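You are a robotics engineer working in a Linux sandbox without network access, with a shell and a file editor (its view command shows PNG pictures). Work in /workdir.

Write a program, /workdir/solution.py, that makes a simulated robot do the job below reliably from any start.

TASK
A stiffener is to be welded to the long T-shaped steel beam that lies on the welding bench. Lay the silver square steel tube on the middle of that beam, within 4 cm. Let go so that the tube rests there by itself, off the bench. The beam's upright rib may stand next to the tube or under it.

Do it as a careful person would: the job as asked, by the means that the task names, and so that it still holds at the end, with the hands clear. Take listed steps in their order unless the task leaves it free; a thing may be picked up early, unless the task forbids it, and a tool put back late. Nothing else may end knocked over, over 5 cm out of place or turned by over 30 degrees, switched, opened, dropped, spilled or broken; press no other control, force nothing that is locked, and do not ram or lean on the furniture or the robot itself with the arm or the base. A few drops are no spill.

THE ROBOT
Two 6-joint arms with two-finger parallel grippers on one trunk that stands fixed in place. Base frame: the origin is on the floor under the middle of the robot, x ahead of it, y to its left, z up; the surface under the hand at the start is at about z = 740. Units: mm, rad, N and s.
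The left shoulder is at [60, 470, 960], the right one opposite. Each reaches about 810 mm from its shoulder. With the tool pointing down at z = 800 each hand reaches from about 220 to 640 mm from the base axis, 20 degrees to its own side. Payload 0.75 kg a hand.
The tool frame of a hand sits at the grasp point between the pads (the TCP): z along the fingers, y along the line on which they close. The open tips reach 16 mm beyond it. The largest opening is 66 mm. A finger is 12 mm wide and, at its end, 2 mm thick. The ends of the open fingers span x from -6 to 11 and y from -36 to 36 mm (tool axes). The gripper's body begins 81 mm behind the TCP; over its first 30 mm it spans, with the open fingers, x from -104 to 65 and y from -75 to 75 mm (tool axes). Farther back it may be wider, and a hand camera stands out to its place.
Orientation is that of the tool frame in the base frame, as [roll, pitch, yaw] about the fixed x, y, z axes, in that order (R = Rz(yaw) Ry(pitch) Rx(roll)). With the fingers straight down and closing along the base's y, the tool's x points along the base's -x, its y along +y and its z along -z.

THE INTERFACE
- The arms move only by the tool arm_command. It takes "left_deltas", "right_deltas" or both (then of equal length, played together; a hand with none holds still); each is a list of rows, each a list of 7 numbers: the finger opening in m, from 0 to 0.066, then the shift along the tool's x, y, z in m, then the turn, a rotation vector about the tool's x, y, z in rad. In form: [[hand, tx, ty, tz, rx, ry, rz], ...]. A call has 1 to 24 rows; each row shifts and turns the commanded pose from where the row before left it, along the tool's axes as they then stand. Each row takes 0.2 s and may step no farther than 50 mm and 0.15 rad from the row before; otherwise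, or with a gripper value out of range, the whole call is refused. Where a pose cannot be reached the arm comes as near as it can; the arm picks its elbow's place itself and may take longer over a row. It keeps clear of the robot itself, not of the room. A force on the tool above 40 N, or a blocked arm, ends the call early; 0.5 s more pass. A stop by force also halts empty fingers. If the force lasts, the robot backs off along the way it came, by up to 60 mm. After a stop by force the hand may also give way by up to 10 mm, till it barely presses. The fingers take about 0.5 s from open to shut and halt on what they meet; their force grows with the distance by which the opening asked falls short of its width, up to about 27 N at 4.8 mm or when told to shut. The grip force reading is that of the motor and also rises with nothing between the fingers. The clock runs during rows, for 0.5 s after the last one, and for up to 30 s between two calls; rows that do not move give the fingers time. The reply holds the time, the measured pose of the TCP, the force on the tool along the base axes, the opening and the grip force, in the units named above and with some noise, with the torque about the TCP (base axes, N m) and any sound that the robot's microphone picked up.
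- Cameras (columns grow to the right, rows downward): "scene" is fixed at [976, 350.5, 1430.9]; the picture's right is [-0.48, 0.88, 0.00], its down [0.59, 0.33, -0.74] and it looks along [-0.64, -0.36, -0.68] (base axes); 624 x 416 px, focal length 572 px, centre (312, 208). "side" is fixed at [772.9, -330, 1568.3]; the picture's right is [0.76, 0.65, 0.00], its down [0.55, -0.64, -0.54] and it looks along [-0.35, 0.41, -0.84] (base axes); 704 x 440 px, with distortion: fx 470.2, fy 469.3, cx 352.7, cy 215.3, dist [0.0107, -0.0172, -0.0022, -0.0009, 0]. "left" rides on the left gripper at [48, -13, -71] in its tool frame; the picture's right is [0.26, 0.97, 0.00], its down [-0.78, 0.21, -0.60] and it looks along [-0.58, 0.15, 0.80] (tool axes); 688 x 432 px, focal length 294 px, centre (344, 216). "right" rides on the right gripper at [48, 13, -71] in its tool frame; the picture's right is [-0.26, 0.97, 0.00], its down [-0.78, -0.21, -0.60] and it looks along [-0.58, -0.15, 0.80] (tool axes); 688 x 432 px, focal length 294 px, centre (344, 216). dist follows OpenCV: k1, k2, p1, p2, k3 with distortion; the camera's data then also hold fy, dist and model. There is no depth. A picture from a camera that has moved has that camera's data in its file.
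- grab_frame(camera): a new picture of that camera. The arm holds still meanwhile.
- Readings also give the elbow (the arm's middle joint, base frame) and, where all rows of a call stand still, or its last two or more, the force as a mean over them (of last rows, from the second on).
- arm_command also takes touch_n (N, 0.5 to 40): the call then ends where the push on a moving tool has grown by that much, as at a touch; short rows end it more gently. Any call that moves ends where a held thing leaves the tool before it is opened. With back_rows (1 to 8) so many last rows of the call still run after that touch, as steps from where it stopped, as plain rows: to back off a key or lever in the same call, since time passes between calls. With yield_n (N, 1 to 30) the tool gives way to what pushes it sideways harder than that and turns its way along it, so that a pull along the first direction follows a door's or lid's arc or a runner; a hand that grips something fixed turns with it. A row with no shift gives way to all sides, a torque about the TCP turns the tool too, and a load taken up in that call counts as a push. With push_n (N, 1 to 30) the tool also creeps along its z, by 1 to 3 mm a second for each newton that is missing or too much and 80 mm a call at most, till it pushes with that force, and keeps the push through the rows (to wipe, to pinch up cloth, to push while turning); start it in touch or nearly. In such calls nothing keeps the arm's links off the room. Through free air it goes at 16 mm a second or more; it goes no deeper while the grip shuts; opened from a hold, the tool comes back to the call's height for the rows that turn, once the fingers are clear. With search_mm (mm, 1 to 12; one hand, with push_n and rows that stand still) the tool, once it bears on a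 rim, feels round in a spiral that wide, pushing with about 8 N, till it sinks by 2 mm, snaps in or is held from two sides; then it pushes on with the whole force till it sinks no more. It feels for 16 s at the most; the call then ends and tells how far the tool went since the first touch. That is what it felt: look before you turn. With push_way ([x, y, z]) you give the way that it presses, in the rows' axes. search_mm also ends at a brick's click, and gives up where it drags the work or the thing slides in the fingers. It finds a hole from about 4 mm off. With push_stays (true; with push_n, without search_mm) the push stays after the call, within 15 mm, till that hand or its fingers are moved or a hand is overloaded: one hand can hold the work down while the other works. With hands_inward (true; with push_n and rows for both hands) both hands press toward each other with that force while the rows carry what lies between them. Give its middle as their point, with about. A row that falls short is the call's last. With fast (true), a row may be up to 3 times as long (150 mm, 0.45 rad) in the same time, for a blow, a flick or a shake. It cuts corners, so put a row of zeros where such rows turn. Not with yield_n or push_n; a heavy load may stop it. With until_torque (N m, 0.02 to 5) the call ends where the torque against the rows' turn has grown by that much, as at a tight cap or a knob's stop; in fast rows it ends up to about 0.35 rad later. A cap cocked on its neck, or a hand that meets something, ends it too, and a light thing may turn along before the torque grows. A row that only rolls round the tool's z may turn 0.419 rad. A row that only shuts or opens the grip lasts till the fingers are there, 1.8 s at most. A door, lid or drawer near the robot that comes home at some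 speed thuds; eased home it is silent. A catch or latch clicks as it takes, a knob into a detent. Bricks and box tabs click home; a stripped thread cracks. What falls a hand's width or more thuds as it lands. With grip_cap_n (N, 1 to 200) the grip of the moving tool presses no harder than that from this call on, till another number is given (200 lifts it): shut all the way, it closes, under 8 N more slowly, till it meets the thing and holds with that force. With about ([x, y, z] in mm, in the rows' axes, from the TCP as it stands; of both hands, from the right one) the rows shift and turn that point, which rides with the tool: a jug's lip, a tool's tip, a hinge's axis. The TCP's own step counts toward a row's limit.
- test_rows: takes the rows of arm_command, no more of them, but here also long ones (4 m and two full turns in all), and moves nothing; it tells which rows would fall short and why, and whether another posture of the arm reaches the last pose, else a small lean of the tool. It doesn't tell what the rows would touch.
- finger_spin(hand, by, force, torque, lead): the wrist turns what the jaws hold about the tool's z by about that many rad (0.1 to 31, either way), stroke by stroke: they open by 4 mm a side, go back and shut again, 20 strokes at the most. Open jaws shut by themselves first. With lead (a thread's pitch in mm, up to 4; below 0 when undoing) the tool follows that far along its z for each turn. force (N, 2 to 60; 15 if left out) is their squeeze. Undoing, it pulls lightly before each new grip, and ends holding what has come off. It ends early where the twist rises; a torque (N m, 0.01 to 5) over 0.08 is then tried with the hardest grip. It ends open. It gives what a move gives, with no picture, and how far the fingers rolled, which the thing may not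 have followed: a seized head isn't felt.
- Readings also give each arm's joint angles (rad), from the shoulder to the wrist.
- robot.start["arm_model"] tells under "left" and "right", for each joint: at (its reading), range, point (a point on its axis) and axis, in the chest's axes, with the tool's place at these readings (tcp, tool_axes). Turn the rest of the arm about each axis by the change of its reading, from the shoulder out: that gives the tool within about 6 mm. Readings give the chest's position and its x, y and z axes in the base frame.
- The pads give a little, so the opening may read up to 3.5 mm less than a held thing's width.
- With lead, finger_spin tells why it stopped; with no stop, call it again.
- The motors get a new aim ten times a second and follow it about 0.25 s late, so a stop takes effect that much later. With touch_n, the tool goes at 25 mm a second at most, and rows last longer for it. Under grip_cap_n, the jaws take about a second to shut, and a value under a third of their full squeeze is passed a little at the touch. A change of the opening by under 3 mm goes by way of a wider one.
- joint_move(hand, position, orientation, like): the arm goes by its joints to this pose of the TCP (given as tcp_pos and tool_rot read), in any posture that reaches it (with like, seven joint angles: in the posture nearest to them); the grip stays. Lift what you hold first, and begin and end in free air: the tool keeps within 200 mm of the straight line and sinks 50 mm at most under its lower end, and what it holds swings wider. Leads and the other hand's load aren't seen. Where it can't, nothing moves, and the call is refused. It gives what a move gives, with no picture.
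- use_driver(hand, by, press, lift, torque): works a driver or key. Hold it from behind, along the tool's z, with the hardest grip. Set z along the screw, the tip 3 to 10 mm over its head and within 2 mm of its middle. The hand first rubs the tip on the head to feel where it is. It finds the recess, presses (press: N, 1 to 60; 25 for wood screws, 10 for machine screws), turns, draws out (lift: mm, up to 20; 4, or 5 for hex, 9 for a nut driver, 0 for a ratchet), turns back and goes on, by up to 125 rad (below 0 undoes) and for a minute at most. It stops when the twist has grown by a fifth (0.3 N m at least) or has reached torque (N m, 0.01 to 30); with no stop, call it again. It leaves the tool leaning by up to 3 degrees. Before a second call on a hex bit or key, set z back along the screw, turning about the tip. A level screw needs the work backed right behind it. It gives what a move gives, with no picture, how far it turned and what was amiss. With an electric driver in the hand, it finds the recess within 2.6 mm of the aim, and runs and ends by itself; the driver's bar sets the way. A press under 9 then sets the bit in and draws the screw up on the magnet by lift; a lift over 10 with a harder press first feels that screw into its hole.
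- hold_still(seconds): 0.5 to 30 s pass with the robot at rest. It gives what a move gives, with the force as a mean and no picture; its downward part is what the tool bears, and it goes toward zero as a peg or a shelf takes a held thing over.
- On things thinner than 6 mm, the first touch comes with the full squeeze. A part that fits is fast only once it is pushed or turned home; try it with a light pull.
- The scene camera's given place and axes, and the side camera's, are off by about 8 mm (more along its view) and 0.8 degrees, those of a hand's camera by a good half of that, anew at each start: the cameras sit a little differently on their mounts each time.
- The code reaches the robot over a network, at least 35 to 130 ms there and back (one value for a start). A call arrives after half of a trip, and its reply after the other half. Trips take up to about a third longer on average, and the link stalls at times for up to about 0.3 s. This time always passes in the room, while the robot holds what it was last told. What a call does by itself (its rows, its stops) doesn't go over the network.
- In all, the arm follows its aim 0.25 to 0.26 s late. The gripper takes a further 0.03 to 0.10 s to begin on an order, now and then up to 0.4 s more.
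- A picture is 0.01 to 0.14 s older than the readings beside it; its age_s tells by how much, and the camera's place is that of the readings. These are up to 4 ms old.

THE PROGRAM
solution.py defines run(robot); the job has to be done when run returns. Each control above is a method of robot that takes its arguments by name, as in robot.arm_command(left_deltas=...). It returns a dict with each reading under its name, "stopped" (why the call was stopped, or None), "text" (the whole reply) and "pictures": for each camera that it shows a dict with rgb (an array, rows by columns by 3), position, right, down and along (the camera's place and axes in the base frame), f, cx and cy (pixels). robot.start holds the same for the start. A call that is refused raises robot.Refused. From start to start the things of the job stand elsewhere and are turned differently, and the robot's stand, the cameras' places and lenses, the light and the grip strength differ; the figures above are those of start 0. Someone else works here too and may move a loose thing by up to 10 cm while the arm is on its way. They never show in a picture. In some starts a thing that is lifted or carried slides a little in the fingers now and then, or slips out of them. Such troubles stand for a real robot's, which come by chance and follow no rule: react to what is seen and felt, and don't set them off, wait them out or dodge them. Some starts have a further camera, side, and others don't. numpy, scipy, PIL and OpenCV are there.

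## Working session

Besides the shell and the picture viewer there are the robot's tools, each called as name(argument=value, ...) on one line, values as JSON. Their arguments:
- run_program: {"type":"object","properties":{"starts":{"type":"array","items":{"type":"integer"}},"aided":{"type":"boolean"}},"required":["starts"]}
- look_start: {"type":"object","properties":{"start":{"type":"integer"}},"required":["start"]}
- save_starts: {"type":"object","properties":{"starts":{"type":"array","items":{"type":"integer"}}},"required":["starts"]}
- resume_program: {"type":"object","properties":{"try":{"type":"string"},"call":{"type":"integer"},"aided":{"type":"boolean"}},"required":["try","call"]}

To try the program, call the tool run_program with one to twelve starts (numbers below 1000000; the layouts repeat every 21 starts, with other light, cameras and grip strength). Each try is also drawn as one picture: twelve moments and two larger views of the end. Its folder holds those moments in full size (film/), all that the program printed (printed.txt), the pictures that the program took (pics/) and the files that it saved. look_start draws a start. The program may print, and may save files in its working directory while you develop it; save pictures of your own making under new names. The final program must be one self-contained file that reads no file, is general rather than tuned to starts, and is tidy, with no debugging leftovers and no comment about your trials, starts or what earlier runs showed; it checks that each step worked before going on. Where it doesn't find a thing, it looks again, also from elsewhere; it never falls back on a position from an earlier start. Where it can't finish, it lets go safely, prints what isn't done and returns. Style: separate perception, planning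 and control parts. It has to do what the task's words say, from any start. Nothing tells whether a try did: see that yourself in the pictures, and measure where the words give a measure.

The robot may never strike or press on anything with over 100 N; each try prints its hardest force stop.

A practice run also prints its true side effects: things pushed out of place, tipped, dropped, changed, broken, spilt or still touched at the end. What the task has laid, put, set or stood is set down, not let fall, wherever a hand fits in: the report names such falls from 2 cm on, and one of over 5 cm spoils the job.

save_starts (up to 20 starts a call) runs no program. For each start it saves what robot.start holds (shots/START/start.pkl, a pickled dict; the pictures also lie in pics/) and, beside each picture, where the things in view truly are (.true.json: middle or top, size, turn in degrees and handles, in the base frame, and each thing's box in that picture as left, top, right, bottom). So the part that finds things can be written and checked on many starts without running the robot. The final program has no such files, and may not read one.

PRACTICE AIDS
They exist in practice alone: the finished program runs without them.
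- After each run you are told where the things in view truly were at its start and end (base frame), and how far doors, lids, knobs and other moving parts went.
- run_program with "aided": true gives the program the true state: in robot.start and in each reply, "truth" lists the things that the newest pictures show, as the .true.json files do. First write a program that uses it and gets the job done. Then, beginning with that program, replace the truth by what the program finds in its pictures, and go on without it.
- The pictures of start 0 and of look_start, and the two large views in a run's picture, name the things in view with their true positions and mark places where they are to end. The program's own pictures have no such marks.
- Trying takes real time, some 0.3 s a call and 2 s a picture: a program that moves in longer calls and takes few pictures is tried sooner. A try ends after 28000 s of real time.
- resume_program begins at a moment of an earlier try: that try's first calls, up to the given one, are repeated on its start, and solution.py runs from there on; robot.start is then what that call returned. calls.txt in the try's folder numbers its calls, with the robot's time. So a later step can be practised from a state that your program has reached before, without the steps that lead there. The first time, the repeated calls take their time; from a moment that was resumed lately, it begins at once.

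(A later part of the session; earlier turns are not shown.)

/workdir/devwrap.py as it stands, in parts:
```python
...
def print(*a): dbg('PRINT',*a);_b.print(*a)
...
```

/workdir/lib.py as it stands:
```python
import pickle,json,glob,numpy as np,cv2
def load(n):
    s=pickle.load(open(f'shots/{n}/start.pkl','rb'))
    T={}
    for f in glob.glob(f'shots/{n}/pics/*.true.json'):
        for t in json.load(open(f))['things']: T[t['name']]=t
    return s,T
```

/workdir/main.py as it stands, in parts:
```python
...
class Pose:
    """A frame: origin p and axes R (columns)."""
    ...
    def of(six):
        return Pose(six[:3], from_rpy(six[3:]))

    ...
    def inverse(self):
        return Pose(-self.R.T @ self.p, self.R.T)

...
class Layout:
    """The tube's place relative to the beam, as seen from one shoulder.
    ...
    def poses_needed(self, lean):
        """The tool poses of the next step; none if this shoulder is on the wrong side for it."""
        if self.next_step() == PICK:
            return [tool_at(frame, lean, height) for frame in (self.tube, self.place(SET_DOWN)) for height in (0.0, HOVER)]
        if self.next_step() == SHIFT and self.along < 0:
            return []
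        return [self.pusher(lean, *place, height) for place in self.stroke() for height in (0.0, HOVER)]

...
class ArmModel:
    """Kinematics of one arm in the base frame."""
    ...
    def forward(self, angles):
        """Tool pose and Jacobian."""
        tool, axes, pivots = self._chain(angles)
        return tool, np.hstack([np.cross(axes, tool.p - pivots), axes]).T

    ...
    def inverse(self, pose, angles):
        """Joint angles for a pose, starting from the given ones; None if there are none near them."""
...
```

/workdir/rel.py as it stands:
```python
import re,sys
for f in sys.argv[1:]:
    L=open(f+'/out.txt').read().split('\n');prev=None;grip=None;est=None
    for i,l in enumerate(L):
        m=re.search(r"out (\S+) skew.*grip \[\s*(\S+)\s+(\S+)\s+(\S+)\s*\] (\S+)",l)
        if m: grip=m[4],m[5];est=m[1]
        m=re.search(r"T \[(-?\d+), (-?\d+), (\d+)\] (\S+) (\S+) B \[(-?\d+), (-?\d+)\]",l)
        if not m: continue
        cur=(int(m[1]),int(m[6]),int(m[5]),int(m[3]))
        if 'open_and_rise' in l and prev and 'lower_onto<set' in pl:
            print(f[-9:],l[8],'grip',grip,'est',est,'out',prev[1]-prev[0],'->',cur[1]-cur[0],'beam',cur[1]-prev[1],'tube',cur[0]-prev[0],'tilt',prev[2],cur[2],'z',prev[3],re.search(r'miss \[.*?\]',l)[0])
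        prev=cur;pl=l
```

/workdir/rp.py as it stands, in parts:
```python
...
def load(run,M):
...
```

run_program(starts=[104,107,45,49,43,47,50,51,52,53,54,55], aided=true)

```text
start 104: the program ran to its end; ended at 93 s after 41 calls; force stops 0; side effects: none; picture: runs/015_start104/film.png
truly, at the start (base frame, mm): box tube middle [290.0, 50.0, 760.0], turned -70.0 degrees; tee beam middle [410.0, -50.0, 763.0], turned -90.0 degrees; wire brush middle [500.0, -279.0, 754.0], turned 94.0 degrees; gas nozzle middle [558.0, 231.0, 756.0], turned 50.0 degrees; bright steel plate middle [550.0, -10.0, 743.0], turned -90.0 degrees; torch trigger middle [526.0, 400.0, 756.0], turned to -0.0 degrees (shut 0.0, open 11.0); welding torch middle [524.0, 394.0, 756.0], turned 50.0 degrees; dark steel plate middle [601.0, -10.0, 743.0], turned -90.0 degrees; chipping hammer middle [682.0, 205.0, 753.0], turned 88.0 degrees; thick steel plate middle [650.0, -310.0, 745.0], turned -93.0 degrees
truly, at the end (base frame, mm): box tube middle [389.0, -44.0, 766.0], turned -90.0 degrees; tee beam middle [412.0, -49.0, 763.0], turned -90.0 degrees; wire brush middle [500.0, -279.0, 754.0], turned 94.0 degrees; bright steel plate middle [550.0, -10.0, 743.0], turned -90.0 degrees; dark steel plate middle [601.0, -10.0, 743.0], turned -90.0 degrees; thick steel plate middle [650.0, -310.0, 745.0], turned -93.0 degrees; welding torch middle [524.0, 394.0, 756.0], turned 50.0 degrees; torch trigger middle [526.0, 400.0, 756.0], turned to -0.0 degrees (shut 0.0, open 11.0); gas nozzle middle [558.0, 231.0, 756.0], turned 50.0 degrees
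truly, parts that move: torch trigger turns from 0 (shut) to 11 (open) degrees: -0 at the start, -0 to -0 on the way, -0 at the end
Done: the tube rests on the flange, 20 mm beside the rib's middle and 6 mm along from the beam's middle.

start 107: the program ran to its end; ended at 93 s after 39 calls; force stops 0; side effects: none; picture: runs/015_start107/film.png
truly, at the start (base frame, mm): box tube middle [340.0, 100.0, 760.0], turned -70.0 degrees; tee beam middle [460.0, 0.0, 763.0], turned -90.0 degrees; wire brush middle [550.0, -229.0, 754.0], turned 94.0 degrees; gas nozzle middle [608.0, 281.0, 756.0], turned 50.0 degrees; bright steel plate middle [600.0, 40.0, 743.0], turned -90.0 degrees; welding torch middle [574.0, 444.0, 756.0], turned 50.0 degrees; torch trigger middle [576.0, 450.0, 756.0], turned to -0.0 degrees (shut 0.0, open 11.0); dark steel plate middle [651.0, 40.0, 743.0], turned -90.0 degrees; thick steel plate middle [700.0, -260.0, 745.0], turned -93.0 degrees; chipping hammer middle [732.0, 255.0, 753.0], turned 88.0 degrees
truly, at the end (base frame, mm): box tube middle [439.0, -5.0, 766.0], turned -90.0 degrees; tee beam middle [462.0, -1.0, 763.0], turned -90.0 degrees; bright steel plate middle [600.0, 40.0, 743.0], turned -90.0 degrees; gas nozzle middle [608.0, 281.0, 756.0], turned 50.0 degrees; dark steel plate middle [651.0, 40.0, 743.0], turned -90.0 degrees; chipping hammer middle [732.0, 255.0, 753.0], turned 88.0 degrees; torch trigger middle [576.0, 450.0, 756.0], turned to -0.0 degrees (shut 0.0, open 11.0); wire brush middle [550.0, -229.0, 754.0], turned 94.0 degrees; welding torch middle [574.0, 444.0, 756.0], turned 50.0 degrees
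truly, parts that move: torch trigger turns from 0 (shut) to 11 (open) degrees: -0 at the start, -0 to -0 on the way, -0 at the end; right bench drawer slides from 0 (shut) to 360 (open) mm: 0 at the start, 0 to 0 on the way, 0 at the end
Done: the tube rests on the flange, 22 mm beside the rib's middle and 5 mm along from the beam's middle.

start 45: the program ran to its end; ended at 97 s after 44 calls; force stops 1, the hardest at 40 N; side effects: none; picture: runs/015_start45/film.png
truly, at the start (base frame, mm): box tube middle [390.0, 150.0, 760.0], turned -70.0 degrees; tee beam middle [510.0, 50.0, 763.0], turned -90.0 degrees; gas nozzle middle [658.0, 331.0, 756.0], turned 50.0 degrees; welding torch middle [624.0, 494.0, 756.0], turned 50.0 degrees; torch trigger middle [626.0, 500.0, 756.0], turned to -0.0 degrees (shut 0.0, open 11.0); right bench drawer middle [402.0, 32.0, 638.0], slid to 0.0 (shut 0.0, open 360.0); bright steel plate middle [650.0, 90.0, 743.0], turned -90.0 degrees
truly, at the end (base frame, mm): box tube middle [490.0, 41.0, 766.0], turned -90.0 degrees; tee beam middle [513.0, 48.0, 763.0], turned -90.0 degrees; bright steel plate middle [650.0, 90.0, 743.0], turned -90.0 degrees; gas nozzle middle [658.0, 331.0, 756.0], turned 50.0 degrees; dark steel plate middle [701.0, 90.0, 743.0], turned -90.0 degrees; chipping hammer middle [782.0, 305.0, 753.0], turned 88.0 degrees; torch trigger middle [626.0, 500.0, 756.0], turned to -0.0 degrees (shut 0.0, open 11.0); welding torch middle [624.0, 494.0, 756.0], turned 50.0 degrees; wire brush middle [600.0, -179.0, 754.0], turned 94.0 degrees
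truly, parts that move: torch trigger turns from 0 (shut) to 11 (open) degrees: -0 at the start, -0 to -0 on the way, -0 at the end; right bench drawer slides from 0 (shut) to 360 (open) mm: 0 at the start, 0 to 0 on the way, 0 at the end
Done: the tube rests on the flange, 24 mm beside the rib's middle and 8 mm along from the beam's middle.

start 49: the program ran to its end; ended at 97 s after 41 calls; force stops 0; side effects: none; picture: runs/015_start49/film.png
truly, at the start (base frame, mm): box tube middle [290.0, 100.0, 760.0], turned -70.0 degrees; tee beam middle [410.0, 0.0, 763.0], turned -90.0 degrees; wire brush middle [500.0, -229.0, 754.0], turned 94.0 degrees; gas nozzle middle [558.0, 281.0, 756.0], turned 50.0 degrees; bright steel plate middle [550.0, 40.0, 743.0], turned -90.0 degrees; torch trigger middle [526.0, 450.0, 756.0], turned to -0.0 degrees (shut 0.0, open 11.0); welding torch middle [524.0, 444.0, 756.0], turned 50.0 degrees; dark steel plate middle [601.0, 40.0, 743.0], turned -90.0 degrees; chipping hammer middle [682.0, 255.0, 753.0], turned 88.0 degrees; thick steel plate middle [650.0, -260.0, 745.0], turned -93.0 degrees
truly, at the end (base frame, mm): box tube middle [389.0, -7.0, 766.0], turned -90.0 degrees; tee beam middle [412.0, -1.0, 763.0], turned -90.0 degrees; bright steel plate middle [550.0, 40.0, 743.0], turned -90.0 degrees; gas nozzle middle [558.0, 281.0, 756.0], turned 50.0 degrees; dark steel plate middle [601.0, 40.0, 743.0], turned -90.0 degrees; chipping hammer middle [682.0, 255.0, 753.0], turned 88.0 degrees; wire brush middle [500.0, -229.0, 754.0], turned 94.0 degrees; torch trigger middle [526.0, 450.0, 756.0], turned to -0.0 degrees (shut 0.0, open 11.0); welding torch middle [524.0,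 444.0, 756.0], turned 50.0 degrees
truly, parts that move: torch trigger turns from 0 (shut) to 11 (open) degrees: -0 at the start, -0 to -0 on the way, -0 at the end
Done: the tube rests on the flange, 22 mm beside the rib's middle and 6 mm along from the beam's middle.

start 43: the program ran to its end; ended at 96 s after 42 calls; force stops 0; side effects: none; picture: runs/015_start43/film.png
truly, at the start (base frame, mm): box tube middle [290.0, 100.0, 760.0], turned -70.0 degrees; tee beam middle [410.0, 0.0, 763.0], turned -90.0 degrees; gas nozzle middle [558.0, 281.0, 756.0], turned 50.0 degrees; wire brush middle [500.0, -229.0, 754.0], turned 94.0 degrees; bright steel plate middle [550.0, 40.0, 743.0], turned -90.0 degrees; torch trigger middle [526.0, 450.0, 756.0], turned to -0.0 degrees (shut 0.0, open 11.0); welding torch middle [524.0, 444.0, 756.0], turned 50.0 degrees; chipping hammer middle [682.0, 255.0, 753.0], turned 88.0 degrees; dark steel plate middle [601.0, 40.0, 743.0], turned -90.0 degrees; thick steel plate middle [650.0, -260.0, 745.0], turned -93.0 degrees
truly, at the end (base frame, mm): box tube middle [389.0, -8.0, 766.0], turned -90.0 degrees; tee beam middle [412.0, -1.0, 763.0], turned -90.0 degrees; bright steel plate middle [550.0, 40.0, 743.0], turned -90.0 degrees; gas nozzle middle [558.0, 281.0, 756.0], turned 50.0 degrees; dark steel plate middle [601.0, 40.0, 743.0], turned -90.0 degrees; chipping hammer middle [682.0, 255.0, 753.0], turned 88.0 degrees; wire brush middle [500.0, -229.0, 754.0], turned 94.0 degrees; torch trigger middle [526.0, 450.0, 756.0], turned to -0.0 degrees (shut 0.0, open 11.0); welding torch middle [524.0, 444.0, 756.0], turned 50.0 degrees
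truly, parts that move: torch trigger turns from 0 (shut) to 11 (open) degrees: -0 at the start, -0 to -0 on the way, -0 at the end
Done: the tube rests on the flange, 22 mm beside the rib's middle and 7 mm along from the beam's middle.

start 47: the program ran to its end; ended at 84 s after 39 calls; force stops 0; side effects: none; picture: runs/015_start47/film.png
truly, at the start (base frame, mm): box tube middle [290.0, 50.0, 760.0], turned -70.0 degrees; tee beam middle [410.0, -50.0, 763.0], turned -90.0 degrees; wire brush middle [500.0, -279.0, 754.0], turned 94.0 degrees; gas nozzle middle [558.0, 231.0, 756.0], turned 50.0 degrees; bright steel plate middle [550.0, -10.0, 743.0], turned -90.0 degrees; thick steel plate middle [650.0, -310.0, 745.0], turned -93.0 degrees; torch trigger middle [526.0, 400.0, 756.0], turned to -0.0 degrees (shut 0.0, open 11.0); dark steel plate middle [601.0, -10.0, 743.0], turned -90.0 degrees; welding torch middle [524.0, 394.0, 756.0], turned 50.0 degrees; chipping hammer middle [682.0, 205.0, 753.0], turned 88.0 degrees
truly, at the end (base frame, mm): box tube middle [390.0, -41.0, 766.0], turned -90.0 degrees; tee beam middle [413.0, -48.0, 763.0], turned -90.0 degrees; wire brush middle [500.0, -279.0, 754.0], turned 94.0 degrees; bright steel plate middle [550.0, -10.0, 743.0], turned -90.0 degrees; dark steel plate middle [601.0, -10.0, 743.0], turned -90.0 degrees; thick steel plate middle [650.0, -310.0, 745.0], turned -93.0 degrees; welding torch middle [524.0, 394.0, 756.0], turned 50.0 degrees; torch trigger middle [526.0, 400.0, 756.0], turned to -0.0 degrees (shut 0.0, open 11.0); gas nozzle middle [558.0, 231.0, 756.0], turned 50.0 degrees
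truly, parts that move: torch trigger turns from 0 (shut) to 11 (open) degrees: -0 at the start, -0 to -0 on the way, -0 at the end
Done: the tube rests on the flange, 21 mm beside the rib's middle and 6 mm along from the beam's middle.

start 50: the program ran to its end; ended at 92 s after 39 calls; force stops 0; side effects: none; picture: runs/015_start50/film.png
truly, at the start (base frame, mm): box tube middle [290.0, 50.0, 760.0], turned -70.0 degrees; tee beam middle [410.0, -50.0, 763.0], turned -90.0 degrees; wire brush middle [500.0, -279.0, 754.0], turned 94.0 degrees; gas nozzle middle [558.0, 231.0, 756.0], turned 50.0 degrees; bright steel plate middle [550.0, -10.0, 743.0], turned -90.0 degrees; torch trigger middle [526.0, 400.0, 756.0], turned to -0.0 degrees (shut 0.0, open 11.0); welding torch middle [524.0, 394.0, 756.0], turned 50.0 degrees; dark steel plate middle [601.0, -10.0, 743.0], turned -90.0 degrees
truly, at the end (base frame, mm): box tube middle [389.0, -46.0, 766.0], turned -90.0 degrees; tee beam middle [412.0, -49.0, 763.0], turned -90.0 degrees; wire brush middle [500.0, -279.0, 754.0], turned 94.0 degrees; bright steel plate middle [550.0, -10.0, 743.0], turned -90.0 degrees; dark steel plate middle [601.0, -10.0, 743.0], turned -90.0 degrees; thick steel plate middle [650.0, -310.0, 745.0], turned -93.0 degrees; welding torch middle [524.0, 394.0, 756.0], turned 50.0 degrees; torch trigger middle [526.0, 400.0, 756.0], turned to -0.0 degrees (shut 0.0, open 11.0); gas nozzle middle [558.0, 231.0, 756.0], turned 50.0 degrees
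truly, parts that move: torch trigger turns from 0 (shut) to 11 (open) degrees: -0 at the start, -0 to -0 on the way, -0 at the end
Done: the tube rests on the flange, 20 mm beside the rib's middle and 4 mm along from the beam's middle.

start 51: the program ran to its end; ended at 90 s after 40 calls; force stops 0; side effects: none; picture: runs/015_start51/film.png
truly, at the start (base frame, mm): box tube middle [390.0, 150.0, 760.0], turned -70.0 degrees; tee beam middle [510.0, 50.0, 763.0], turned -90.0 degrees; wire brush middle [600.0, -179.0, 754.0], turned 94.0 degrees; gas nozzle middle [658.0, 331.0, 756.0], turned 50.0 degrees; bright steel plate middle [650.0, 90.0, 743.0], turned -90.0 degrees
truly, at the end (base frame, mm): box tube middle [490.0, 40.0, 766.0], turned -90.0 degrees; tee beam middle [513.0, 48.0, 763.0], turned -90.0 degrees; bright steel plate middle [650.0, 90.0, 743.0], turned -90.0 degrees; gas nozzle middle [658.0, 331.0, 756.0], turned 50.0 degrees; dark steel plate middle [701.0, 90.0, 743.0], turned -90.0 degrees; chipping hammer middle [782.0, 305.0, 753.0], turned 88.0 degrees; wire brush middle [600.0, -179.0, 754.0], turned 94.0 degrees; torch trigger middle [626.0, 500.0, 756.0], turned to -0.0 degrees (shut 0.0, open 11.0); welding torch middle [624.0, 494.0, 756.0], turned 50.0 degrees
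truly, parts that move: torch trigger turns from 0 (shut) to 11 (open) degrees: -0 at the start, -0 to -0 on the way, -0 at the end; right bench drawer slides from 0 (shut) to 360 (open) mm: 0 at the start, 0 to 0 on the way, 0 at the end
Done: the tube rests on the flange, 22 mm beside the rib's middle and 7 mm along from the beam's middle.

start 52: the program ran to its end; ended at 91 s after 39 calls; force stops 0; side effects: none; picture: runs/015_start52/film.png
truly, at the start (base frame, mm): box tube middle [290.0, 100.0, 760.0], turned -70.0 degrees; tee beam middle [410.0, 0.0, 763.0], turned -90.0 degrees; wire brush middle [500.0, -229.0, 754.0], turned 94.0 degrees; gas nozzle middle [558.0, 281.0, 756.0], turned 50.0 degrees; bright steel plate middle [550.0, 40.0, 743.0], turned -90.0 degrees; welding torch middle [524.0, 445.0, 756.0], turned 50.0 degrees; dark steel plate middle [601.0, 40.0, 743.0], turned -90.0 degrees; chipping hammer middle [682.0, 255.0, 753.0], turned 88.0 degrees; thick steel plate middle [650.0, -260.0, 745.0], turned -93.0 degrees
truly, at the end (base frame, mm): box tube middle [388.0, 0.0, 766.0], turned -90.0 degrees; tee beam middle [411.0, -1.0, 763.0], turned -90.0 degrees; bright steel plate middle [550.0, 40.0, 743.0], turned -90.0 degrees; gas nozzle middle [558.0, 281.0, 756.0], turned 50.0 degrees; dark steel plate middle [601.0, 40.0, 743.0], turned -90.0 degrees; chipping hammer middle [682.0, 255.0, 753.0], turned 88.0 degrees; wire brush middle [500.0, -229.0, 754.0], turned 94.0 degrees; welding torch middle [524.0, 445.0, 756.0], turned 50.0 degrees
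truly, parts that move: torch trigger turns from 0 (shut) to 11 (open) degrees: -0 at the start, -0 to -0 on the way, -0 at the end
Done: the tube rests on the flange, 23 mm beside the rib's middle and 1 mm along from the beam's middle.

start 53: the program ran to its end; ended at 95 s after 42 calls; force stops 0; side effects: none; picture: runs/015_start53/film.png
truly, at the start (base frame, mm): box tube middle [340.0, 100.0, 760.0], turned -70.0 degrees; tee beam middle [460.0, 0.0, 763.0], turned -90.0 degrees; gas nozzle middle [608.0, 281.0, 756.0], turned 50.0 degrees; bright steel plate middle [600.0, 40.0, 743.0], turned -90.0 degrees; dark steel plate middle [651.0, 40.0, 743.0], turned -90.0 degrees; torch trigger middle [576.0, 450.0, 756.0], turned to -0.0 degrees (shut 0.0, open 11.0); welding torch middle [574.0, 445.0, 756.0], turned 50.0 degrees; chipping hammer middle [732.0, 255.0, 753.0], turned 88.0 degrees; wire brush middle [550.0, -229.0, 754.0], turned 94.0 degrees
truly, at the end (base frame, mm): box tube middle [439.0, -8.0, 766.0], turned -90.0 degrees; tee beam middle [462.0, -1.0, 763.0], turned -90.0 degrees; bright steel plate middle [600.0, 40.0, 743.0], turned -90.0 degrees; gas nozzle middle [608.0, 281.0, 756.0], turned 50.0 degrees; dark steel plate middle [651.0, 40.0, 743.0], turned -90.0 degrees; chipping hammer middle [732.0, 255.0, 753.0], turned 88.0 degrees; wire brush middle [550.0, -229.0, 754.0], turned 94.0 degrees; torch trigger middle [576.0, 450.0, 756.0], turned to -0.0 degrees (shut 0.0, open 11.0); welding torch middle [574.0, 445.0, 756.0], turned 50.0 degrees
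truly, parts that move: torch trigger turns from 0 (shut) to 11 (open) degrees: -0 at the start, -0 to -0 on the way, -0 at the end; right bench drawer slides from 0 (shut) to 360 (open) mm: 0 at the start, 0 to 0 on the way, 0 at the end
Done: the tube rests on the flange, 24 mm beside the rib's middle and 7 mm along from the beam's middle.

start 54: the program ran to its end; ended at 85 s after 39 calls; force stops 0; side effects: none; picture: runs/015_start54/film.png
truly, at the start (base frame, mm): box tube middle [390.0, 150.0, 760.0], turned -70.0 degrees; tee beam middle [510.0, 50.0, 763.0], turned -90.0 degrees; gas nozzle middle [658.0, 331.0, 756.0], turned 50.0 degrees; bright steel plate middle [650.0, 90.0, 743.0], turned -90.0 degrees; torch trigger middle [626.0, 500.0, 756.0], turned to -0.0 degrees (shut 0.0, open 11.0); welding torch middle [624.0, 494.0, 756.0], turned 50.0 degrees; dark steel plate middle [701.0, 90.0, 743.0], turned -90.0 degrees; right bench drawer middle [402.0, 32.0, 638.0], slid to 0.0 (shut 0.0, open 360.0); chipping hammer middle [782.0, 305.0, 753.0], turned 88.0 degrees; wire brush middle [600.0, -179.0, 754.0], turned 94.0 degrees
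truly, at the end (base frame, mm): box tube middle [489.0, 47.0, 766.0], turned -90.0 degrees; tee beam middle [512.0, 49.0, 763.0], turned -90.0 degrees; bright steel plate middle [650.0, 90.0, 743.0], turned -90.0 degrees; gas nozzle middle [658.0, 331.0, 756.0], turned 50.0 degrees; dark steel plate middle [701.0, 90.0, 743.0], turned -90.0 degrees; chipping hammer middle [782.0, 305.0, 753.0], turned 88.0 degrees; torch trigger middle [626.0, 500.0, 756.0], turned to -0.0 degrees (shut 0.0, open 11.0); wire brush middle [600.0, -179.0, 754.0], turned 94.0 degrees; welding torch middle [624.0, 494.0, 756.0], turned 50.0 degrees
truly, parts that move: torch trigger turns from 0 (shut) to 11 (open) degrees: -0 at the start, -0 to -0 on the way, -0 at the end; right bench drawer slides from 0 (shut) to 360 (open) mm: 0 at the start, 0 to 0 on the way, 0 at the end
Done: the tube rests on the flange, 22 mm beside the rib's middle and 3 mm along from the beam's middle.

start 55: the program ran to its end; ended at 90 s after 41 calls; force stops 0; side effects: none; picture: runs/015_start55/film.png
truly, at the start (base frame, mm): box tube middle [290.0, 100.0, 760.0], turned -70.0 degrees; tee beam middle [410.0, 0.0, 763.0], turned -90.0 degrees; gas nozzle middle [558.0, 281.0, 756.0], turned 50.0 degrees; torch trigger middle [526.0, 450.0, 756.0], turned to -0.0 degrees (shut 0.0, open 11.0); welding torch middle [524.0, 444.0, 756.0], turned 50.0 degrees; chipping hammer middle [682.0, 255.0, 753.0], turned 88.0 degrees; bright steel plate middle [550.0, 40.0, 743.0], turned -90.0 degrees; dark steel plate middle [601.0, 40.0, 743.0], turned -90.0 degrees; wire brush middle [500.0, -229.0, 754.0], turned 94.0 degrees; lap test piece middle [793.0, 501.0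, 746.0], turned -86.0 degrees
truly, at the end (base frame, mm): box tube middle [389.0, -11.0, 766.0], turned -90.0 degrees; tee beam middle [412.0, -2.0, 763.0], turned -90.0 degrees; bright steel plate middle [550.0, 40.0, 743.0], turned -90.0 degrees; gas nozzle middle [558.0, 281.0, 756.0], turned 50.0 degrees; dark steel plate middle [601.0, 40.0, 743.0], turned -90.0 degrees; chipping hammer middle [682.0, 255.0, 753.0], turned 88.0 degrees; wire brush middle [500.0, -229.0, 754.0], turned 94.0 degrees; torch trigger middle [526.0, 450.0, 756.0], turned to -0.0 degrees (shut 0.0, open 11.0); welding torch middle [524.0, 444.0, 756.0], turned 50.0 degrees
truly, parts that move: torch trigger turns from 0 (shut) to 11 (open) degrees: -0 at the start, -0 to -0 on the way, -0 at the end
Done: the tube rests on the flange, 23 mm beside the rib's middle and 5 mm along from the beam's middle.
```

```bash
cd /workdir && python rel.py runs/015*; grep -B2 -A2 STOP runs/015_start45/out.txt | cut -c1-200; cat > arm.py <<'EOF'
import pickle,glob,sys,numpy as np,main as M
np.set_printoptions(suppress=True,precision=1,linewidth=220)
rows=[]
for d in sorted(glob.glob(sys.argv[1]+'*')):
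    start,_=pickle.load(open(d+'/rec.pkl','rb'));A=pickle.load(open(d+'/arm.pkl','rb'))
    mod={h:M.ArmModel(start,h) for h in M.HANDS};X=[]
    for a in A:
        if not a['free'] or a['stopped']: continue
        J=mod[a['hand']].forward(a['angles'])[1];tau=J.T@np.r_[a['F'],np.array(a['tq'])*1000]
        X.append(np.r_[tau/1000,(a['command']-a['angles'])*1000,a['hand']==A[-1]['hand'],a['w']<41,a['angles'][2],np.linalg.norm(a['F'])])
    X=np.array(X);X=X[X[:,12]>0];rows.append(X)
    out=[]
    for j in range(6):
        k,b=np.polyfit(X[:,j],X[:,6+j],1);out.append(f"{k:6.1f}{b:6.1f}({np.std(X[:,6+j]-k*X[:,j]-b):.1f})")
    print(d[-8:],A[-1]['hand'][0],*out,'| tau',np.median(np.abs(X[X[:,13]==0,:6]),axis=0).round(2).tolist(),f"bend {X[:,14].min():.2f} Fmax {X[:,15].max():.0f}")
print(rows[1][:,:12])
EOF
OMP_NUM_THREADS=1 python arm.py runs/015
```

```text
_start104 r grip ('16.7', '10.1') est 34.8 out 34 -> 33 beam 2 tube 3 tilt 1 0 z 766 miss [0.1 0.7 0.9]
_start107 l grip ('19.', '14.8') est 37.5 out 34 -> 34 beam 2 tube 2 tilt 1 0 z 766 miss [-0.3 -0.1 -1.1]
5_start43 l grip ('16.6', '10.5') est 38.0 out 34 -> 31 beam 2 tube 5 tilt 0 0 z 766 miss [ 0.7  1.  -1.2]
5_start45 l grip ('15.8', '18.0') est 38.7 out 35 -> 30 beam 3 tube 8 tilt 0 0 z 766 miss [ 1.8 -0.4  5.9]
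5_start47 r grip ('16.8', '11.5') est 36.1 out 34 -> 33 beam 3 tube 4 tilt 1 0 z 766 miss [0.7 0.5 1.6]
5_start49 l grip ('16.5', '10.9') est 38.4 out 35 -> 33 beam 2 tube 4 tilt 2 0 z 766 miss [-0.5 -0.4 -1.8]
5_start50 r grip ('16.5', '11.3') est 36.4 out 34 -> 31 beam 2 tube 5 tilt 0 0 z 766 miss [-0.3  0.5  1.1]
5_start51 l grip ('16.7', '14.0') est 36.6 out 34 -> 34 beam 3 tube 3 tilt 0 0 z 766 miss [ 0.1 -0.3 -0.7]
5_start52 l grip ('22.6', '10.0') est 35.6 out 32 -> 30 beam 1 tube 3 tilt 1 0 z 766 miss [-0.3 -0.3 -2.9]
5_start53 l grip ('17.4', '14.3') est 36.7 out 34 -> 33 beam 2 tube 3 tilt 0 0 z 766 miss [ 0.8 -1.   1.2]
5_start54 l grip ('32.6', '16.3') est 33.3 out 29 -> 33 beam 2 tube -2 tilt 0 0 z 766 miss [-0.8 -2.1 -2.6]
5_start55 l grip ('17.3', '10.4') est 36.6 out 34 -> 31 beam 2 tube 5 tilt 1 0 z 766 miss [ 2.  -1.3 -1.2]
   track left still 61.5[t0.78/104 b0.88/221] 63.2[t0.83/106 b0.88/221] 61.2[t0.78/104 b0.88/220] along 0.3 out 44.0 skew -0.2 z 780.7 roll -0 grip [ 0.6  0.  15.8] 17.6
   68.5 l lower_onto<set_down          [475.7  52.1 776.6] miss [ 3.4 -2.1  9.4] F [-28.  22.   8.] w 39.8 T [475, 47, 766] -90 1 B [510, 50] -90
   STOP stopped in row 2 (left hand): the force on the tool passed its limit at 40 N (the readings are from after the stop); the commanded pose is now the measured one
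   69.8 l set_down                     [483.7  52.1 783.6] miss [-5.  -2.7  3.4] F [-4.  2. -1.] w 39.8 T [475, 46, 767] -89 1 B [510, 50] -90
   track left still 47.7[t0.78/102 b0.87/154] 50.6[t0.83/102 b0.89/154] 48.2[t0.78/102 b0.88/155] along -3.3 out 38.7 skew 1.0 z 770.0 roll 1 grip [ 0.7  0.1 15.8] 18.0
start104 r   -1.2   0.3(3.3)   -4.8  -4.1(16.6)   -1.9   3.5(5.4)   -0.2   6.6(6.0)    0.9  -5.0(7.7)   29.4  -0.8(4.5) | tau [0.45, 2.61, 3.3, 0.21, 1.09, 0.04] bend 1.10 Fmax 24
start107 l   -2.0   2.0(3.7)   -3.8  -9.8(17.5)   -1.5   4.5(5.7)   -5.0   9.9(4.7)   -0.1  -6.6(6.3)  -41.8  -5.2(5.0) | tau [0.28, 1.12, 3.77, 0.16, 2.64, 0.06] bend 0.86 Fmax 30
_start43 l    0.1   0.8(3.3)   -5.2  -4.5(17.2)   -2.2  -1.3(4.7)   -4.3  10.6(6.0)    1.6  -2.2(6.2)   61.4  -3.7(6.4) | tau [0.42, 2.42, 2.62, 0.19, 0.38, 0.07] bend 1.03 Fmax 23
_start45 l   -1.3  -0.6(2.9)   -4.9  -0.2(16.8)   -2.0  -2.4(13.8)   -1.7   4.7(6.1)    1.1   2.2(11.8)  -14.6  -2.3(6.7) | tau [0.38, 2.52, 3.17, 0.14, 1.05, 0.04] bend 0.99 Fmax 26
_start47 r    0.5   0.9(3.0)   -4.7  -4.4(16.4)   -1.9   1.4(3.7)   13.4  12.1(6.0)    0.1  -4.0(5.6)  114.6  -3.6(5.4) | tau [0.56, 2.51, 3.72, 0.17, 1.24, 0.02] bend 1.09 Fmax 24
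_start49 l   -0.9  -0.6(2.9)   -3.7  -5.8(18.2)   -2.0   3.0(4.1)    4.1   7.7(5.2)    1.2  -5.8(5.4)   26.9  -5.0(5.7) | tau [0.32, 2.25, 3.99, 0.23, 0.76, 0.05] bend 1.02 Fmax 28
_start50 r    1.6  -1.7(2.4)   -5.0  -2.3(15.8)   -2.4   1.9(5.3)    7.9   1.8(5.7)    0.6  -6.1(6.6)   65.5  -0.9(3.6) | tau [0.33, 2.43, 2.82, 0.19, 0.77, 0.03] bend 1.11 Fmax 24
_start51 l    0.4  -0.2(2.9)   -4.4  -2.7(16.6)   -1.9  -4.1(5.8)   -7.0   2.9(3.7)    0.3  -3.3(7.4)   -7.0  -3.3(5.2) | tau [0.14, 1.86, 3.79, 0.11, 1.73, 0.04] bend 0.81 Fmax 29
_start52 l    1.9   0.5(2.7)   -4.9  -5.7(18.0)   -1.9   2.9(4.2)   -2.0   6.8(5.5)    0.6  -5.1(6.1)   75.1  -2.6(7.0) | tau [0.24, 1.08, 3.08, 0.15, 1.49, 0.03] bend 1.08 Fmax 25
_start53 l   -0.8   0.9(1.9)   -3.8  -5.7(18.0)   -1.7   3.3(5.3)   -3.2   4.4(4.9)    0.5  -6.2(6.1)   58.7  -2.3(5.3) | tau [0.35, 2.84, 3.98, 0.22, 1.18, 0.05] bend 0.85 Fmax 30
_start54 l   -5.2   2.3(2.9)   -4.5  -8.4(18.5)   -2.0   3.6(5.1)   -1.7   8.7(5.3)    1.3  -5.6(4.0)   -7.4  -4.6(4.9) | tau [0.32, 3.26, 3.67, 0.1, 0.95, 0.06] bend 0.82 Fmax 29
_start55 l   -0.8   1.6(4.1)   -3.2  -6.9(19.1)   -2.6   0.3(4.4)   -1.7  15.4(6.0)    1.5  -4.0(7.0)   78.4  -7.3(5.3) | tau [0.19, 2.73, 3.84, 0.18, 0.84, 0.04] bend 1.00 Fmax 28
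[[  0.1  -0.3  -4.9   0.2  -2.7  -0.    6.7 -12.3   4.4   2.3  -3.3   0.5]
 [ -0.3   0.9   5.2  -0.4   3.1  -0.1   6.5  12.5  -9.7  12.4  -5.    0.2]
 [ -0.2   1.4  -3.8  -0.1  -2.8  -0.1   5.5 -32.7   9.4  11.2  -3.2  -0.9]
 [ -0.2  -3.1  -2.4  -0.1  -0.5  -0.1   7.8   8.4  10.8   6.3  -7.7   0.3]
 [ -0.4  -3.   -2.8   0.1  -0.7   0.1   1.1  11.   11.7  21.   -8.8 -22.2]
 [ -0.2   7.7   5.2  -0.2   0.9   0.    0.6 -44.8 -12.2  12.4   1.1  -6.3]
 [  0.    4.5   8.4  -0.6   4.8  -0.    4.7  -5.9  -5.6  15.   -9.2  -8.7]
 [  1.1   6.4   9.6  -0.5   5.8  -0.   -2.5  -4.7 -12.5  15.6   0.8  -3.3]
 [  0.2   5.3   3.5  -0.2   0.8   0.   -1.  -42.5  -3.1   6.5  -1.2   0. ]
 [  0.1   0.5  -5.5  -0.2  -3.9   0.1   2.6 -41.1  16.9   3.3 -12.7  -3. ]
 [ -0.5  -0.1   3.5   0.2   2.6   0.1   1.4   1.2   8.    7.3 -20.4  -5. ]
 [ -1.5   0.7   5.3   0.1   3.6   0.1  -0.4  -0.3   5.8  13.6 -18.9  -7.8]
 [  0.5   0.7  -5.3  -0.1  -3.6   0.1   3.4 -38.3  10.4   8.9  -7.1  -0.6]
 [  0.2   5.4   3.8   0.2   0.9  -0.1   2.3 -38.4  -8.5   8.   -0.4  -3.5]
 [  0.8   4.2   3.2  -0.1   0.5  -0.   -7.8 -37.6   6.7  12.4  -3.7  -9.8]]
```

```bash
cd /workdir && cat > arm2.py <<'EOF'
import pickle,glob,sys,numpy as np,main as M
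np.set_printoptions(suppress=True,precision=0,linewidth=220)
for d in sys.argv[1:]:
    A=pickle.load(open(d+'/arm.pkl','rb'));print(d)
    for a in A:
        b,c,s=a['before'];k=[1,2,4]
        print(a['hand'][0],'F' if a['free'] else 'c','H' if a['w']<41 else ' ','S' if a['stopped'] else ' ',f"pace {a['pace']:2.0f}",' '.join(f"| want {(a['goal']-b)[j]*1e3:5.0f} err {(a['angles']-a['goal'])[j]*1e3:4.0f} lag {(a['command']-a['angles'])[j]*1e3:4.0f} sag {s[j]*1e3:4.0f}" for j in k),a['miss'],np.round(np.linalg.norm(a['F'])))
EOF
OMP_NUM_THREADS=1 python arm2.py runs/015_start107 runs/015_start45 runs/015_start55
```

```text
runs/015_start107
r F     pace 30 | want  -724 err  -18 lag   -5 sag    0 | want   505 err   10 lag   -2 sag    0 | want   218 err   -8 lag   13 sag    0 [-2. -1.  2.] 16.0
l F     pace 30 | want  -276 err  -11 lag  -12 sag    0 | want   343 err    4 lag    4 sag    0 | want  -314 err   -2 lag   -3 sag    0 [1. 2. 2.] 15.0
l F     pace 30 | want   677 err   21 lag   12 sag   11 | want  -331 err   -2 lag  -10 sag   -4 | want  -310 err    2 lag   -5 sag    2 [-1.  3. -9.] 16.0
l F     pace 30 | want   -21 err   -1 lag  -33 sag  -11 | want     2 err   -3 lag    9 sag   -2 | want    -2 err   -2 lag   -3 sag   -0 [ 1. -2.  1.] 17.0
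l F     pace  8 | want    54 err    5 lag    8 sag  -10 | want    17 err   -1 lag   11 sag    1 | want   -72 err    5 lag   -8 sag    2 [-1.  1. -2.] 7.0
l F     pace  4 | want    18 err   -3 lag   11 sag  -15 | want     3 err   -1 lag   12 sag    3 | want   -29 err    1 lag   -9 sag   -3 [-1. -1.  1.] 7.0
l F H   pace  8 | want   -43 err    1 lag  -45 sag  -21 | want    -8 err    3 lag  -12 sag   -1 | want    53 err   -1 lag    1 sag   -5 [-1.  0. -1.] 17.0
l F H   pace 15 | want   309 err    7 lag   -6 sag  -22 | want  -592 err   -7 lag   -6 sag   -4 | want   314 err   10 lag   -9 sag   -4 [-1.  1. -3.] 26.0
l F H   pace 10 | want   108 err   -1 lag   -5 sag  -29 | want  -214 err    7 lag  -13 sag    2 | want   115 err  -10 lag    1 sag  -14 [-1. -1. -1.] 30.0
l c H   pace  4 | want    33 err  -18 lag   13 sag  -28 | want     4 err    1 lag    3 sag   -5 | want   -35 err    2 lag  -11 sag   -4 [ 2. -2. 11.] 11.0
l c H   pace  3 | want    29 err   -8 lag    4 sag  -28 | want   -47 err    4 lag  -17 sag   -5 | want    35 err    3 lag   -3 sag   -4 [-3. -2.  4.] 37.0
l c H   pace  4 | want    12 err  -11 lag    7 sag  -28 | want    18 err  -14 lag   18 sag   -5 | want   -38 err   21 lag  -30 sag   -4 [ 1. -2. 11.] 18.0
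l F     pace  4 | want   -16 err    4 lag  -42 sag  -16 | want   -94 err   -3 lag   -3 sag    2 | want   111 err    3 lag   -1 sag   -4 [-0. -0. -1.] 9.0
l F     pace 30 | want  -215 err   -1 lag  -41 sag  -19 | want   426 err   -4 lag   17 sag    5 | want  -428 err    2 lag  -13 sag   -6 [ 0. -1.  2.] 26.0
l F     pace  8 | want    53 err    4 lag    1 sag  -18 | want     3 err    9 lag    8 sag    9 | want   -64 err    8 lag  -20 sag   -8 [-3.  4. -6.] 15.0
l F     pace  4 | want    15 err    2 lag   -0 sag  -22 | want    -7 err  -14 lag    6 sag    0 | want   -27 err   -2 lag  -19 sag  -15 [ 2. -4.  4.] 21.0
l c     pace  3 | want    53 err   -8 lag    8 sag  -23 | want   -95 err   13 lag   -7 sag   14 | want    44 err   -2 lag   -7 sag  -14 [-7. -3.  1.] 26.0
l F     pace  5 | want   -22 err   -8 lag  -38 sag  -23 | want    48 err   11 lag   10 sag   14 | want   -22 err  -12 lag   -7 sag  -14 [-0.  0.  2.] 26.0
l F     pace  8 | want   -61 err    0 lag  -38 sag  -15 | want   -15 err    3 lag   -8 sag    2 | want    74 err    3 lag   -0 sag   -2 [-2.  1. -1.] 9.0
l F     pace 30 | want  -289 err   -1 lag  -38 sag  -15 | want   -32 err  -15 lag    7 sag   -0 | want   625 err    3 lag   -4 sag   -5 [ 0. -4.  5.] 9.0
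runs/015_start45
r F     pace 30 | want  -776 err  -21 lag   -2 sag    0 | want   954 err   17 lag   -9 sag    0 | want  -180 err  -10 lag   15 sag    0 [-3. -1.  1.] 14.0
l F     pace 30 | want   -89 err   10 lag   13 sag    0 | want   279 err    1 lag    7 sag    0 | want  -340 err   -1 lag   -4 sag    0 [ 0.  1. -4.] 7.0
l F     pace 30 | want   547 err    3 lag   10 sag  -10 | want  -186 err    7 lag  -16 sag   -1 | want  -472 err   -1 lag   -2 sag    1 [-2.  2. -3.] 13.0
l F     pace 30 | want    -2 err   -7 lag  -30 sag  -13 | want    -7 err   -5 lag  -11 sag   -8 | want    -7 err   -6 lag    3 sag    3 [ 2. -4.  5.] 9.0
l F     pace 30 | want     7 err   10 lag    7 sag   -7 | want     5 err   -7 lag   11 sag   -3 | want     6 err   11 lag    2 sag    8 [-1.  0. -3.] 5.0
l F     pace  8 | want    51 err   -1 lag    8 sag  -16 | want    15 err    1 lag   11 sag    3 | want   -71 err   -0 lag   -7 sag   -3 [-1. -0.  0.] 8.0
l F     pace  4 | want    25 err    4 lag    4 sag  -15 | want     1 err    2 lag    9 sag    3 | want   -23 err    1 lag   -9 sag   -2 [-0.  2. -2.] 6.0
l F H   pace  8 | want   -45 err   -4 lag  -48 sag  -28 | want    -5 err  -13 lag    3 sag   -2 | want    41 err    7 lag   -6 sag   -5 [ 4. -2.  5.] 16.0
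l F H   pace 15 | want   298 err    7 lag   -9 sag  -25 | want  -556 err    3 lag   -0 sag   11 | want   325 err   -0 lag   -6 sag  -11 [-0.  2. -5.] 22.0
l F H   pace 15 | want    -7 err    8 lag  -63 sag  -32 | want    -3 err   -7 lag    7 sag    8 | want     0 err    7 lag  -13 sag  -11 [ 0.  1. -3.] 15.0
l F H   pace 10 | want   102 err  -10 lag   -7 sag  -40 | want  -203 err   15 lag   -8 sag   15 | want    94 err   -2 lag   -5 sag  -11 [-4.  0.  1.] 26.0
l c H   pace  4 | want    49 err  -12 lag    6 sag  -30 | want   -15 err   -8 lag    0 sag    0 | want   -31 err    3 lag  -18 sag  -10 [ 3. -2.  9.] 37.0
l c H S pace  3 | want    24 err   -7 lag    0 sag  -30 | want   -42 err    2 lag    0 sag    0 | want    35 err   13 lag    0 sag  -10 [-5. -3.  3.] 4.0
l c H   pace  4 | want     8 err  -16 lag   10 sag  -30 | want    25 err   -1 lag    9 sag    0 | want   -50 err   12 lag  -26 sag  -10 [ 0. -2. 10.] 14.0
l F     pace  4 | want   -18 err  -13 lag  -27 sag  -18 | want   -92 err   10 lag  -12 sag    7 | want   107 err  -11 lag    7 sag   -9 [ 2. -0.  6.] 9.0
l F     pace 30 | want  -219 err   -2 lag  -25 sag   -4 | want   429 err    2 lag    2 sag   -4 | want  -492 err   -5 lag    2 sag    2 [1. 0. 1.] 22.0
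l F     pace 30 | want    38 err    4 lag   17 sag   -2 | want   -68 err    4 lag  -18 sag   -6 | want    54 err   -3 lag   16 sag    7 [-2. -1. -4.] 19.0
l F     pace  8 | want    44 err    2 lag   14 sag   -6 | want     3 err   -7 lag    6 sag  -10 | want   -49 err    2 lag    4 sag   11 [ 1. -1.  1.] 8.0
l F     pace  4 | want    17 err   -5 lag   19 sag   -9 | want     9 err    8 lag   -2 sag   -2 | want   -23 err   -3 lag    8 sag    9 [0. 2. 1.] 7.0
l c     pace  3 | want    62 err    2 lag   17 sag   -4 | want  -121 err    0 lag  -18 sag  -10 | want    60 err   15 lag    3 sag   13 [-7. -3. -3.] 29.0
l F     pace  5 | want   -37 err   -1 lag  -26 sag   -4 | want    69 err   -4 lag    2 sag  -10 | want   -50 err    4 lag    3 sag   13 [1. 0. 2.] 24.0
l F     pace  8 | want   -62 err   -6 lag  -20 sag   -3 | want   -15 err    7 lag  -21 sag   -6 | want    77 err   -3 lag   16 sag    8 [-1.  1.  1.] 9.0
l F     pace 30 | want  -166 err   -5 lag   31 sag    3 | want  -245 err   38 lag  -59 sag  -13 | want   826 err  -24 lag   40 sag   11 [-4.  0. -8.] 21.0
runs/015_start55
r F     pace 30 | want  -615 err   -7 lag  -16 sag    0 | want   654 err   -7 lag   15 sag    0 | want   -40 err    7 lag   -2 sag    0 [-1. -0.  4.] 15.0
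l F     pace 30 | want  -609 err   -2 lag  -21 sag    0 | want   761 err   -4 lag   12 sag    0 | want  -329 err   -0 lag   -5 sag    0 [ 2. -0.  2.] 14.0
l F     pace 30 | want   670 err    7 lag   18 sag    2 | want  -294 err   11 lag  -15 sag    4 | want  -360 err    3 lag   -8 sag    0 [ 1.  7. -6.] 15.0
l F     pace 30 | want    -7 err   -2 lag  -25 sag   -5 | want   -11 err   -2 lag  -13 sag   -7 | want    -3 err   -9 lag    0 sag   -3 [ 0. -3.  2.] 8.0
l F     pace  8 | want    60 err   12 lag    9 sag   -2 | want    14 err   -6 lag    9 sag   -5 | want   -67 err    5 lag   -5 sag    5 [ 1.  1. -4.] 8.0
l F     pace  4 | want    12 err    1 lag    8 sag  -14 | want     9 err   -1 lag   10 sag    1 | want   -31 err    1 lag   -6 sag    0 [-0. -0. -0.] 7.0
l F H   pace  8 | want   -43 err   -4 lag  -43 sag  -24 | want   -11 err    2 lag  -13 sag   -3 | want    55 err   -1 lag    5 sag   -2 [-2. -1.  1.] 17.0
l F H   pace 15 | want   302 err    1 lag    3 sag  -20 | want  -563 err    7 lag  -20 sag   -5 | want   290 err    1 lag    4 sag   -0 [-1.  3. -3.] 23.0
l F H   pace 10 | want    88 err    3 lag    0 sag  -20 | want  -177 err   -2 lag  -18 sag  -12 | want    86 err    3 lag    1 sag   -1 [-0.  0. -1.] 28.0
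l c H   pace  4 | want    41 err  -15 lag   15 sag  -23 | want   -10 err   -2 lag  -15 sag  -10 | want   -23 err   -3 lag   -6 sag   -4 [ 3. -3.  9.] 26.0
l c H   pace  3 | want    21 err   -6 lag    6 sag  -23 | want   -35 err    1 lag  -19 sag  -10 | want    36 err   -2 lag    4 sag   -4 [-4. -4.  3.] 33.0
l c H   pace  4 | want    17 err  -14 lag   14 sag  -23 | want     8 err  -10 lag    8 sag  -10 | want   -30 err   21 lag  -30 sag   -4 [-0. -2. 11.] 8.0
l F     pace  4 | want   -26 err    8 lag  -42 sag  -11 | want   -78 err  -10 lag   -1 sag   -3 | want   105 err   -1 lag    3 sag   -3 [ 2. -1. -1.] 8.0
l F     pace 30 | want  -187 err   -6 lag  -36 sag  -19 | want   359 err    0 lag   15 sag    7 | want  -351 err   10 lag  -16 sag   -2 [-0.  1.  2.] 24.0
l F     pace 30 | want    21 err   -4 lag   14 sag  -13 | want   -34 err   18 lag  -19 sag    7 | want     8 err  -12 lag    6 sag  -11 [-1.  3. -3.] 21.0
l F     pace  8 | want    48 err    7 lag    7 sag   -9 | want    -5 err  -11 lag   -9 sag  -11 | want   -42 err    6 lag  -10 sag    1 [-0. -2. -1.] 21.0
l F     pace  4 | want    11 err    2 lag    5 sag  -16 | want    14 err   -6 lag   14 sag   -1 | want   -26 err    4 lag  -14 sag   -5 [-1. -2.  1.] 7.0
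l c     pace  3 | want    39 err   -5 lag   10 sag  -18 | want   -74 err   10 lag  -12 sag    6 | want    21 err   -2 lag   -2 sag   -9 [-6. -2. -0.] 28.0
l F     pace  5 | want   -20 err   -5 lag  -36 sag  -18 | want    39 err   -0 lag   14 sag    6 | want   -14 err    1 lag  -16 sag   -9 [ 0. -1.  3.] 27.0
l F     pace  8 | want   -60 err    1 lag  -37 sag  -13 | want   -20 err    8 lag  -10 sag    6 | want    75 err  -10 lag    4 sag  -11 [ 0.  1. -2.] 10.0
l F     pace 30 | want  -365 err  -16 lag  -22 sag  -14 | want    88 err    7 lag  -17 sag   -2 | want   493 err   -5 lag    9 sag   -1 [-4. -2.  6.] 9.0
```

```bash
cd /workdir && cat > t6.py <<'EOF'
import lib,main as M,numpy as np
for n in range(0,21):
    s,T=lib.load(n);t,b=T['box tube'],T['tee beam']
    tube=M.Pose.of(np.r_[t['centre'],0,0,t['yaw']*M.DEG]);beam=M.Pose.of(np.r_[b['centre'][:2],740,0,0,b['yaw']*M.DEG])
    out=[]
    for h in M.HANDS:
        m=M.ArmModel(s,h);L=M.Layout(tube,beam,m.shoulder);o=[]
        for lean in M.LEANS:
            an=[m.inverse(p,m.home) for p in L.poses_needed(lean)]
            o.append('  - ' if any(a is None for a in an) else f"{min(a[2] for a in an):.2f}")
        out.append(h[0]+' '+' '.join(o))
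    print(n,b['centre'][:2],m.shoulder.round(),*out,'side' in s['pictures'])
EOF
OMP_NUM_THREADS=1 python t6.py; grep -E "grip|carry|set_down|rise" runs/015_start54/out.txt | grep -v "track s" | sed -E 's/track (\w+) (\w+) .* along/\1 \2 along/' | cut -c1-190
```

```text
0 [510.0, 50.0] [  60. -470.  960.] l 0.88 0.97 1.05 1.13 1.20 r   -    -    -    -    -  True
1 [410.0, 0.0] [  60. -470.  960.] l 1.13 1.20 1.28 1.36 1.43 r 0.63 0.76 0.87 0.98 1.07 True
2 [460.0, 0.0] [  60. -470.  960.] l 0.86 0.96 1.05 1.14 1.23 r   -  0.32 0.56 0.72 0.84 True
3 [510.0, 50.0] [  60. -470.  960.] l 0.88 0.97 1.04 1.13 1.20 r   -    -    -    -    -  True
4 [410.0, 0.0] [  60. -470.  960.] l 1.13 1.20 1.28 1.36 1.43 r 0.63 0.76 0.87 0.98 1.07 True
5 [410.0, -50.0] [  60. -470.  960.] l 0.75 0.88 0.98 1.09 1.19 r 1.09 1.16 1.22 1.30 1.36 True
6 [510.0, 50.0] [  60. -470.  960.] l 0.88 0.97 1.04 1.13 1.20 r   -    -    -    -    -  True
7 [410.0, 0.0] [  60. -470.  960.] l 1.12 1.20 1.28 1.36 1.43 r 0.63 0.76 0.87 0.98 1.07 True
8 [410.0, -50.0] [  60. -470.  960.] l 0.75 0.88 0.98 1.10 1.19 r 1.09 1.16 1.22 1.29 1.36 True
9 [510.0, 50.0] [  60. -470.  960.] l 0.88 0.97 1.05 1.13 1.20 r   -    -    -    -    -  True
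10 [410.0, 0.0] [  60. -470.  960.] l 1.12 1.20 1.28 1.36 1.43 r 0.63 0.76 0.87 0.97 1.07 True
11 [460.0, 0.0] [  60. -470.  960.] l 0.87 0.96 1.05 1.15 1.23 r   -  0.32 0.56 0.72 0.84 True
12 [510.0, 50.0] [  60. -470.  960.] l 0.88 0.97 1.04 1.13 1.20 r   -    -    -    -    -  True
13 [410.0, 0.0] [  60. -470.  960.] l 1.12 1.20 1.28 1.36 1.43 r 0.63 0.76 0.87 0.98 1.07 True
14 [460.0, 0.0] [  60. -470.  960.] l 0.86 0.96 1.05 1.14 1.23 r   -  0.32 0.56 0.72 0.84 True
15 [410.0, 0.0] [  60. -470.  960.] l 1.13 1.20 1.28 1.36 1.43 r 0.63 0.76 0.87 0.97 1.07 True
16 [410.0, -50.0] [  60. -470.  960.] l 0.75 0.88 0.98 1.09 1.19 r 1.09 1.16 1.22 1.30 1.36 True
17 [460.0, 0.0] [  60. -470.  960.] l 0.87 0.96 1.05 1.15 1.23 r   -  0.32 0.56 0.72 0.84 True
18 [410.0, -50.0] [  60. -470.  960.] l 0.75 0.88 0.98 1.10 1.19 r 1.09 1.16 1.22 1.29 1.36 True
19 [410.0, -50.0] [  60. -470.  960.] l 0.75 0.88 0.98 1.09 1.19 r 1.09 1.16 1.22 1.29 1.36 True
20 [410.0, -50.0] [  60. -470.  960.] l 0.75 0.88 0.98 1.09 1.19 r 1.09 1.16 1.22 1.30 1.36 True
   41.8 l carry                        [390.  141.1 793.1] miss [-1.5  1.3 -1.9] F [ -2.   1. -16.] w 39.8 T [388, 150, 774] -70 2 B [510, 50] -90
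   left still along 100.9 out 122.2 skew 19.8 z 776.2 roll -0 grip [-2.3  0.1 18.9] 17.4
   46.8 l carry                        [425.8  41.  794.2] miss [-2.9 -0.1  0. ] F [-17.  18.  -1.] w 39.9 T [425, 47, 771] -90 2 B [510, 50] -90
   left still along -3.0 out 86.0 skew -0.2 z 774.1 roll 1 grip [-2.1  0.5 23.4] 17.3
   left still along -2.7 out 42.0 skew 0.0 z 768.0 roll -1 grip [ 0.1  0.2 32.6] 16.1
   59.0 l lower_onto<set_down          [470.1  44.8 788.3] miss [ 0.6 -3.1  5.5] F [-23.  20.   2.] w 39.8 T [472, 49, 766] -90 1 B [510, 50] -90
   60.1 l set_down                     [478.1  44.8 795.3] miss [-0.2 -1.1  0.5] F [-24.  21.  -2.] w 39.6 T [479, 51, 768] -90 1 B [510, 50] -90
   left still along -2.1 out 33.3 skew 0.2 z 767.2 roll 1 grip [ 0.6  0.2 32.6] 16.3
   63.7 l lower_onto<set_down          [477.9  43.3 787.8] miss [ 1.9 -2.   6.2] F [-6.  7.  6.] w 39.6 T [481, 49, 766] -90 0 B [510, 50] -90
   68.3 l open_and_rise                [489.5  40.6 830.7] miss [-0.8 -2.1 -2.6] F [-3.  2. -9.] w 43.7 T [479, 48, 766] -89 0 B [512, 49] -90
   81.1 l rise                         [485.1  43.3 831. ] miss [ 0.   0.1 -1.7] F [ -2.   2. -10.] w 65.5 T [489, 47, 766] -90 0 B [512, 49] -90
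```

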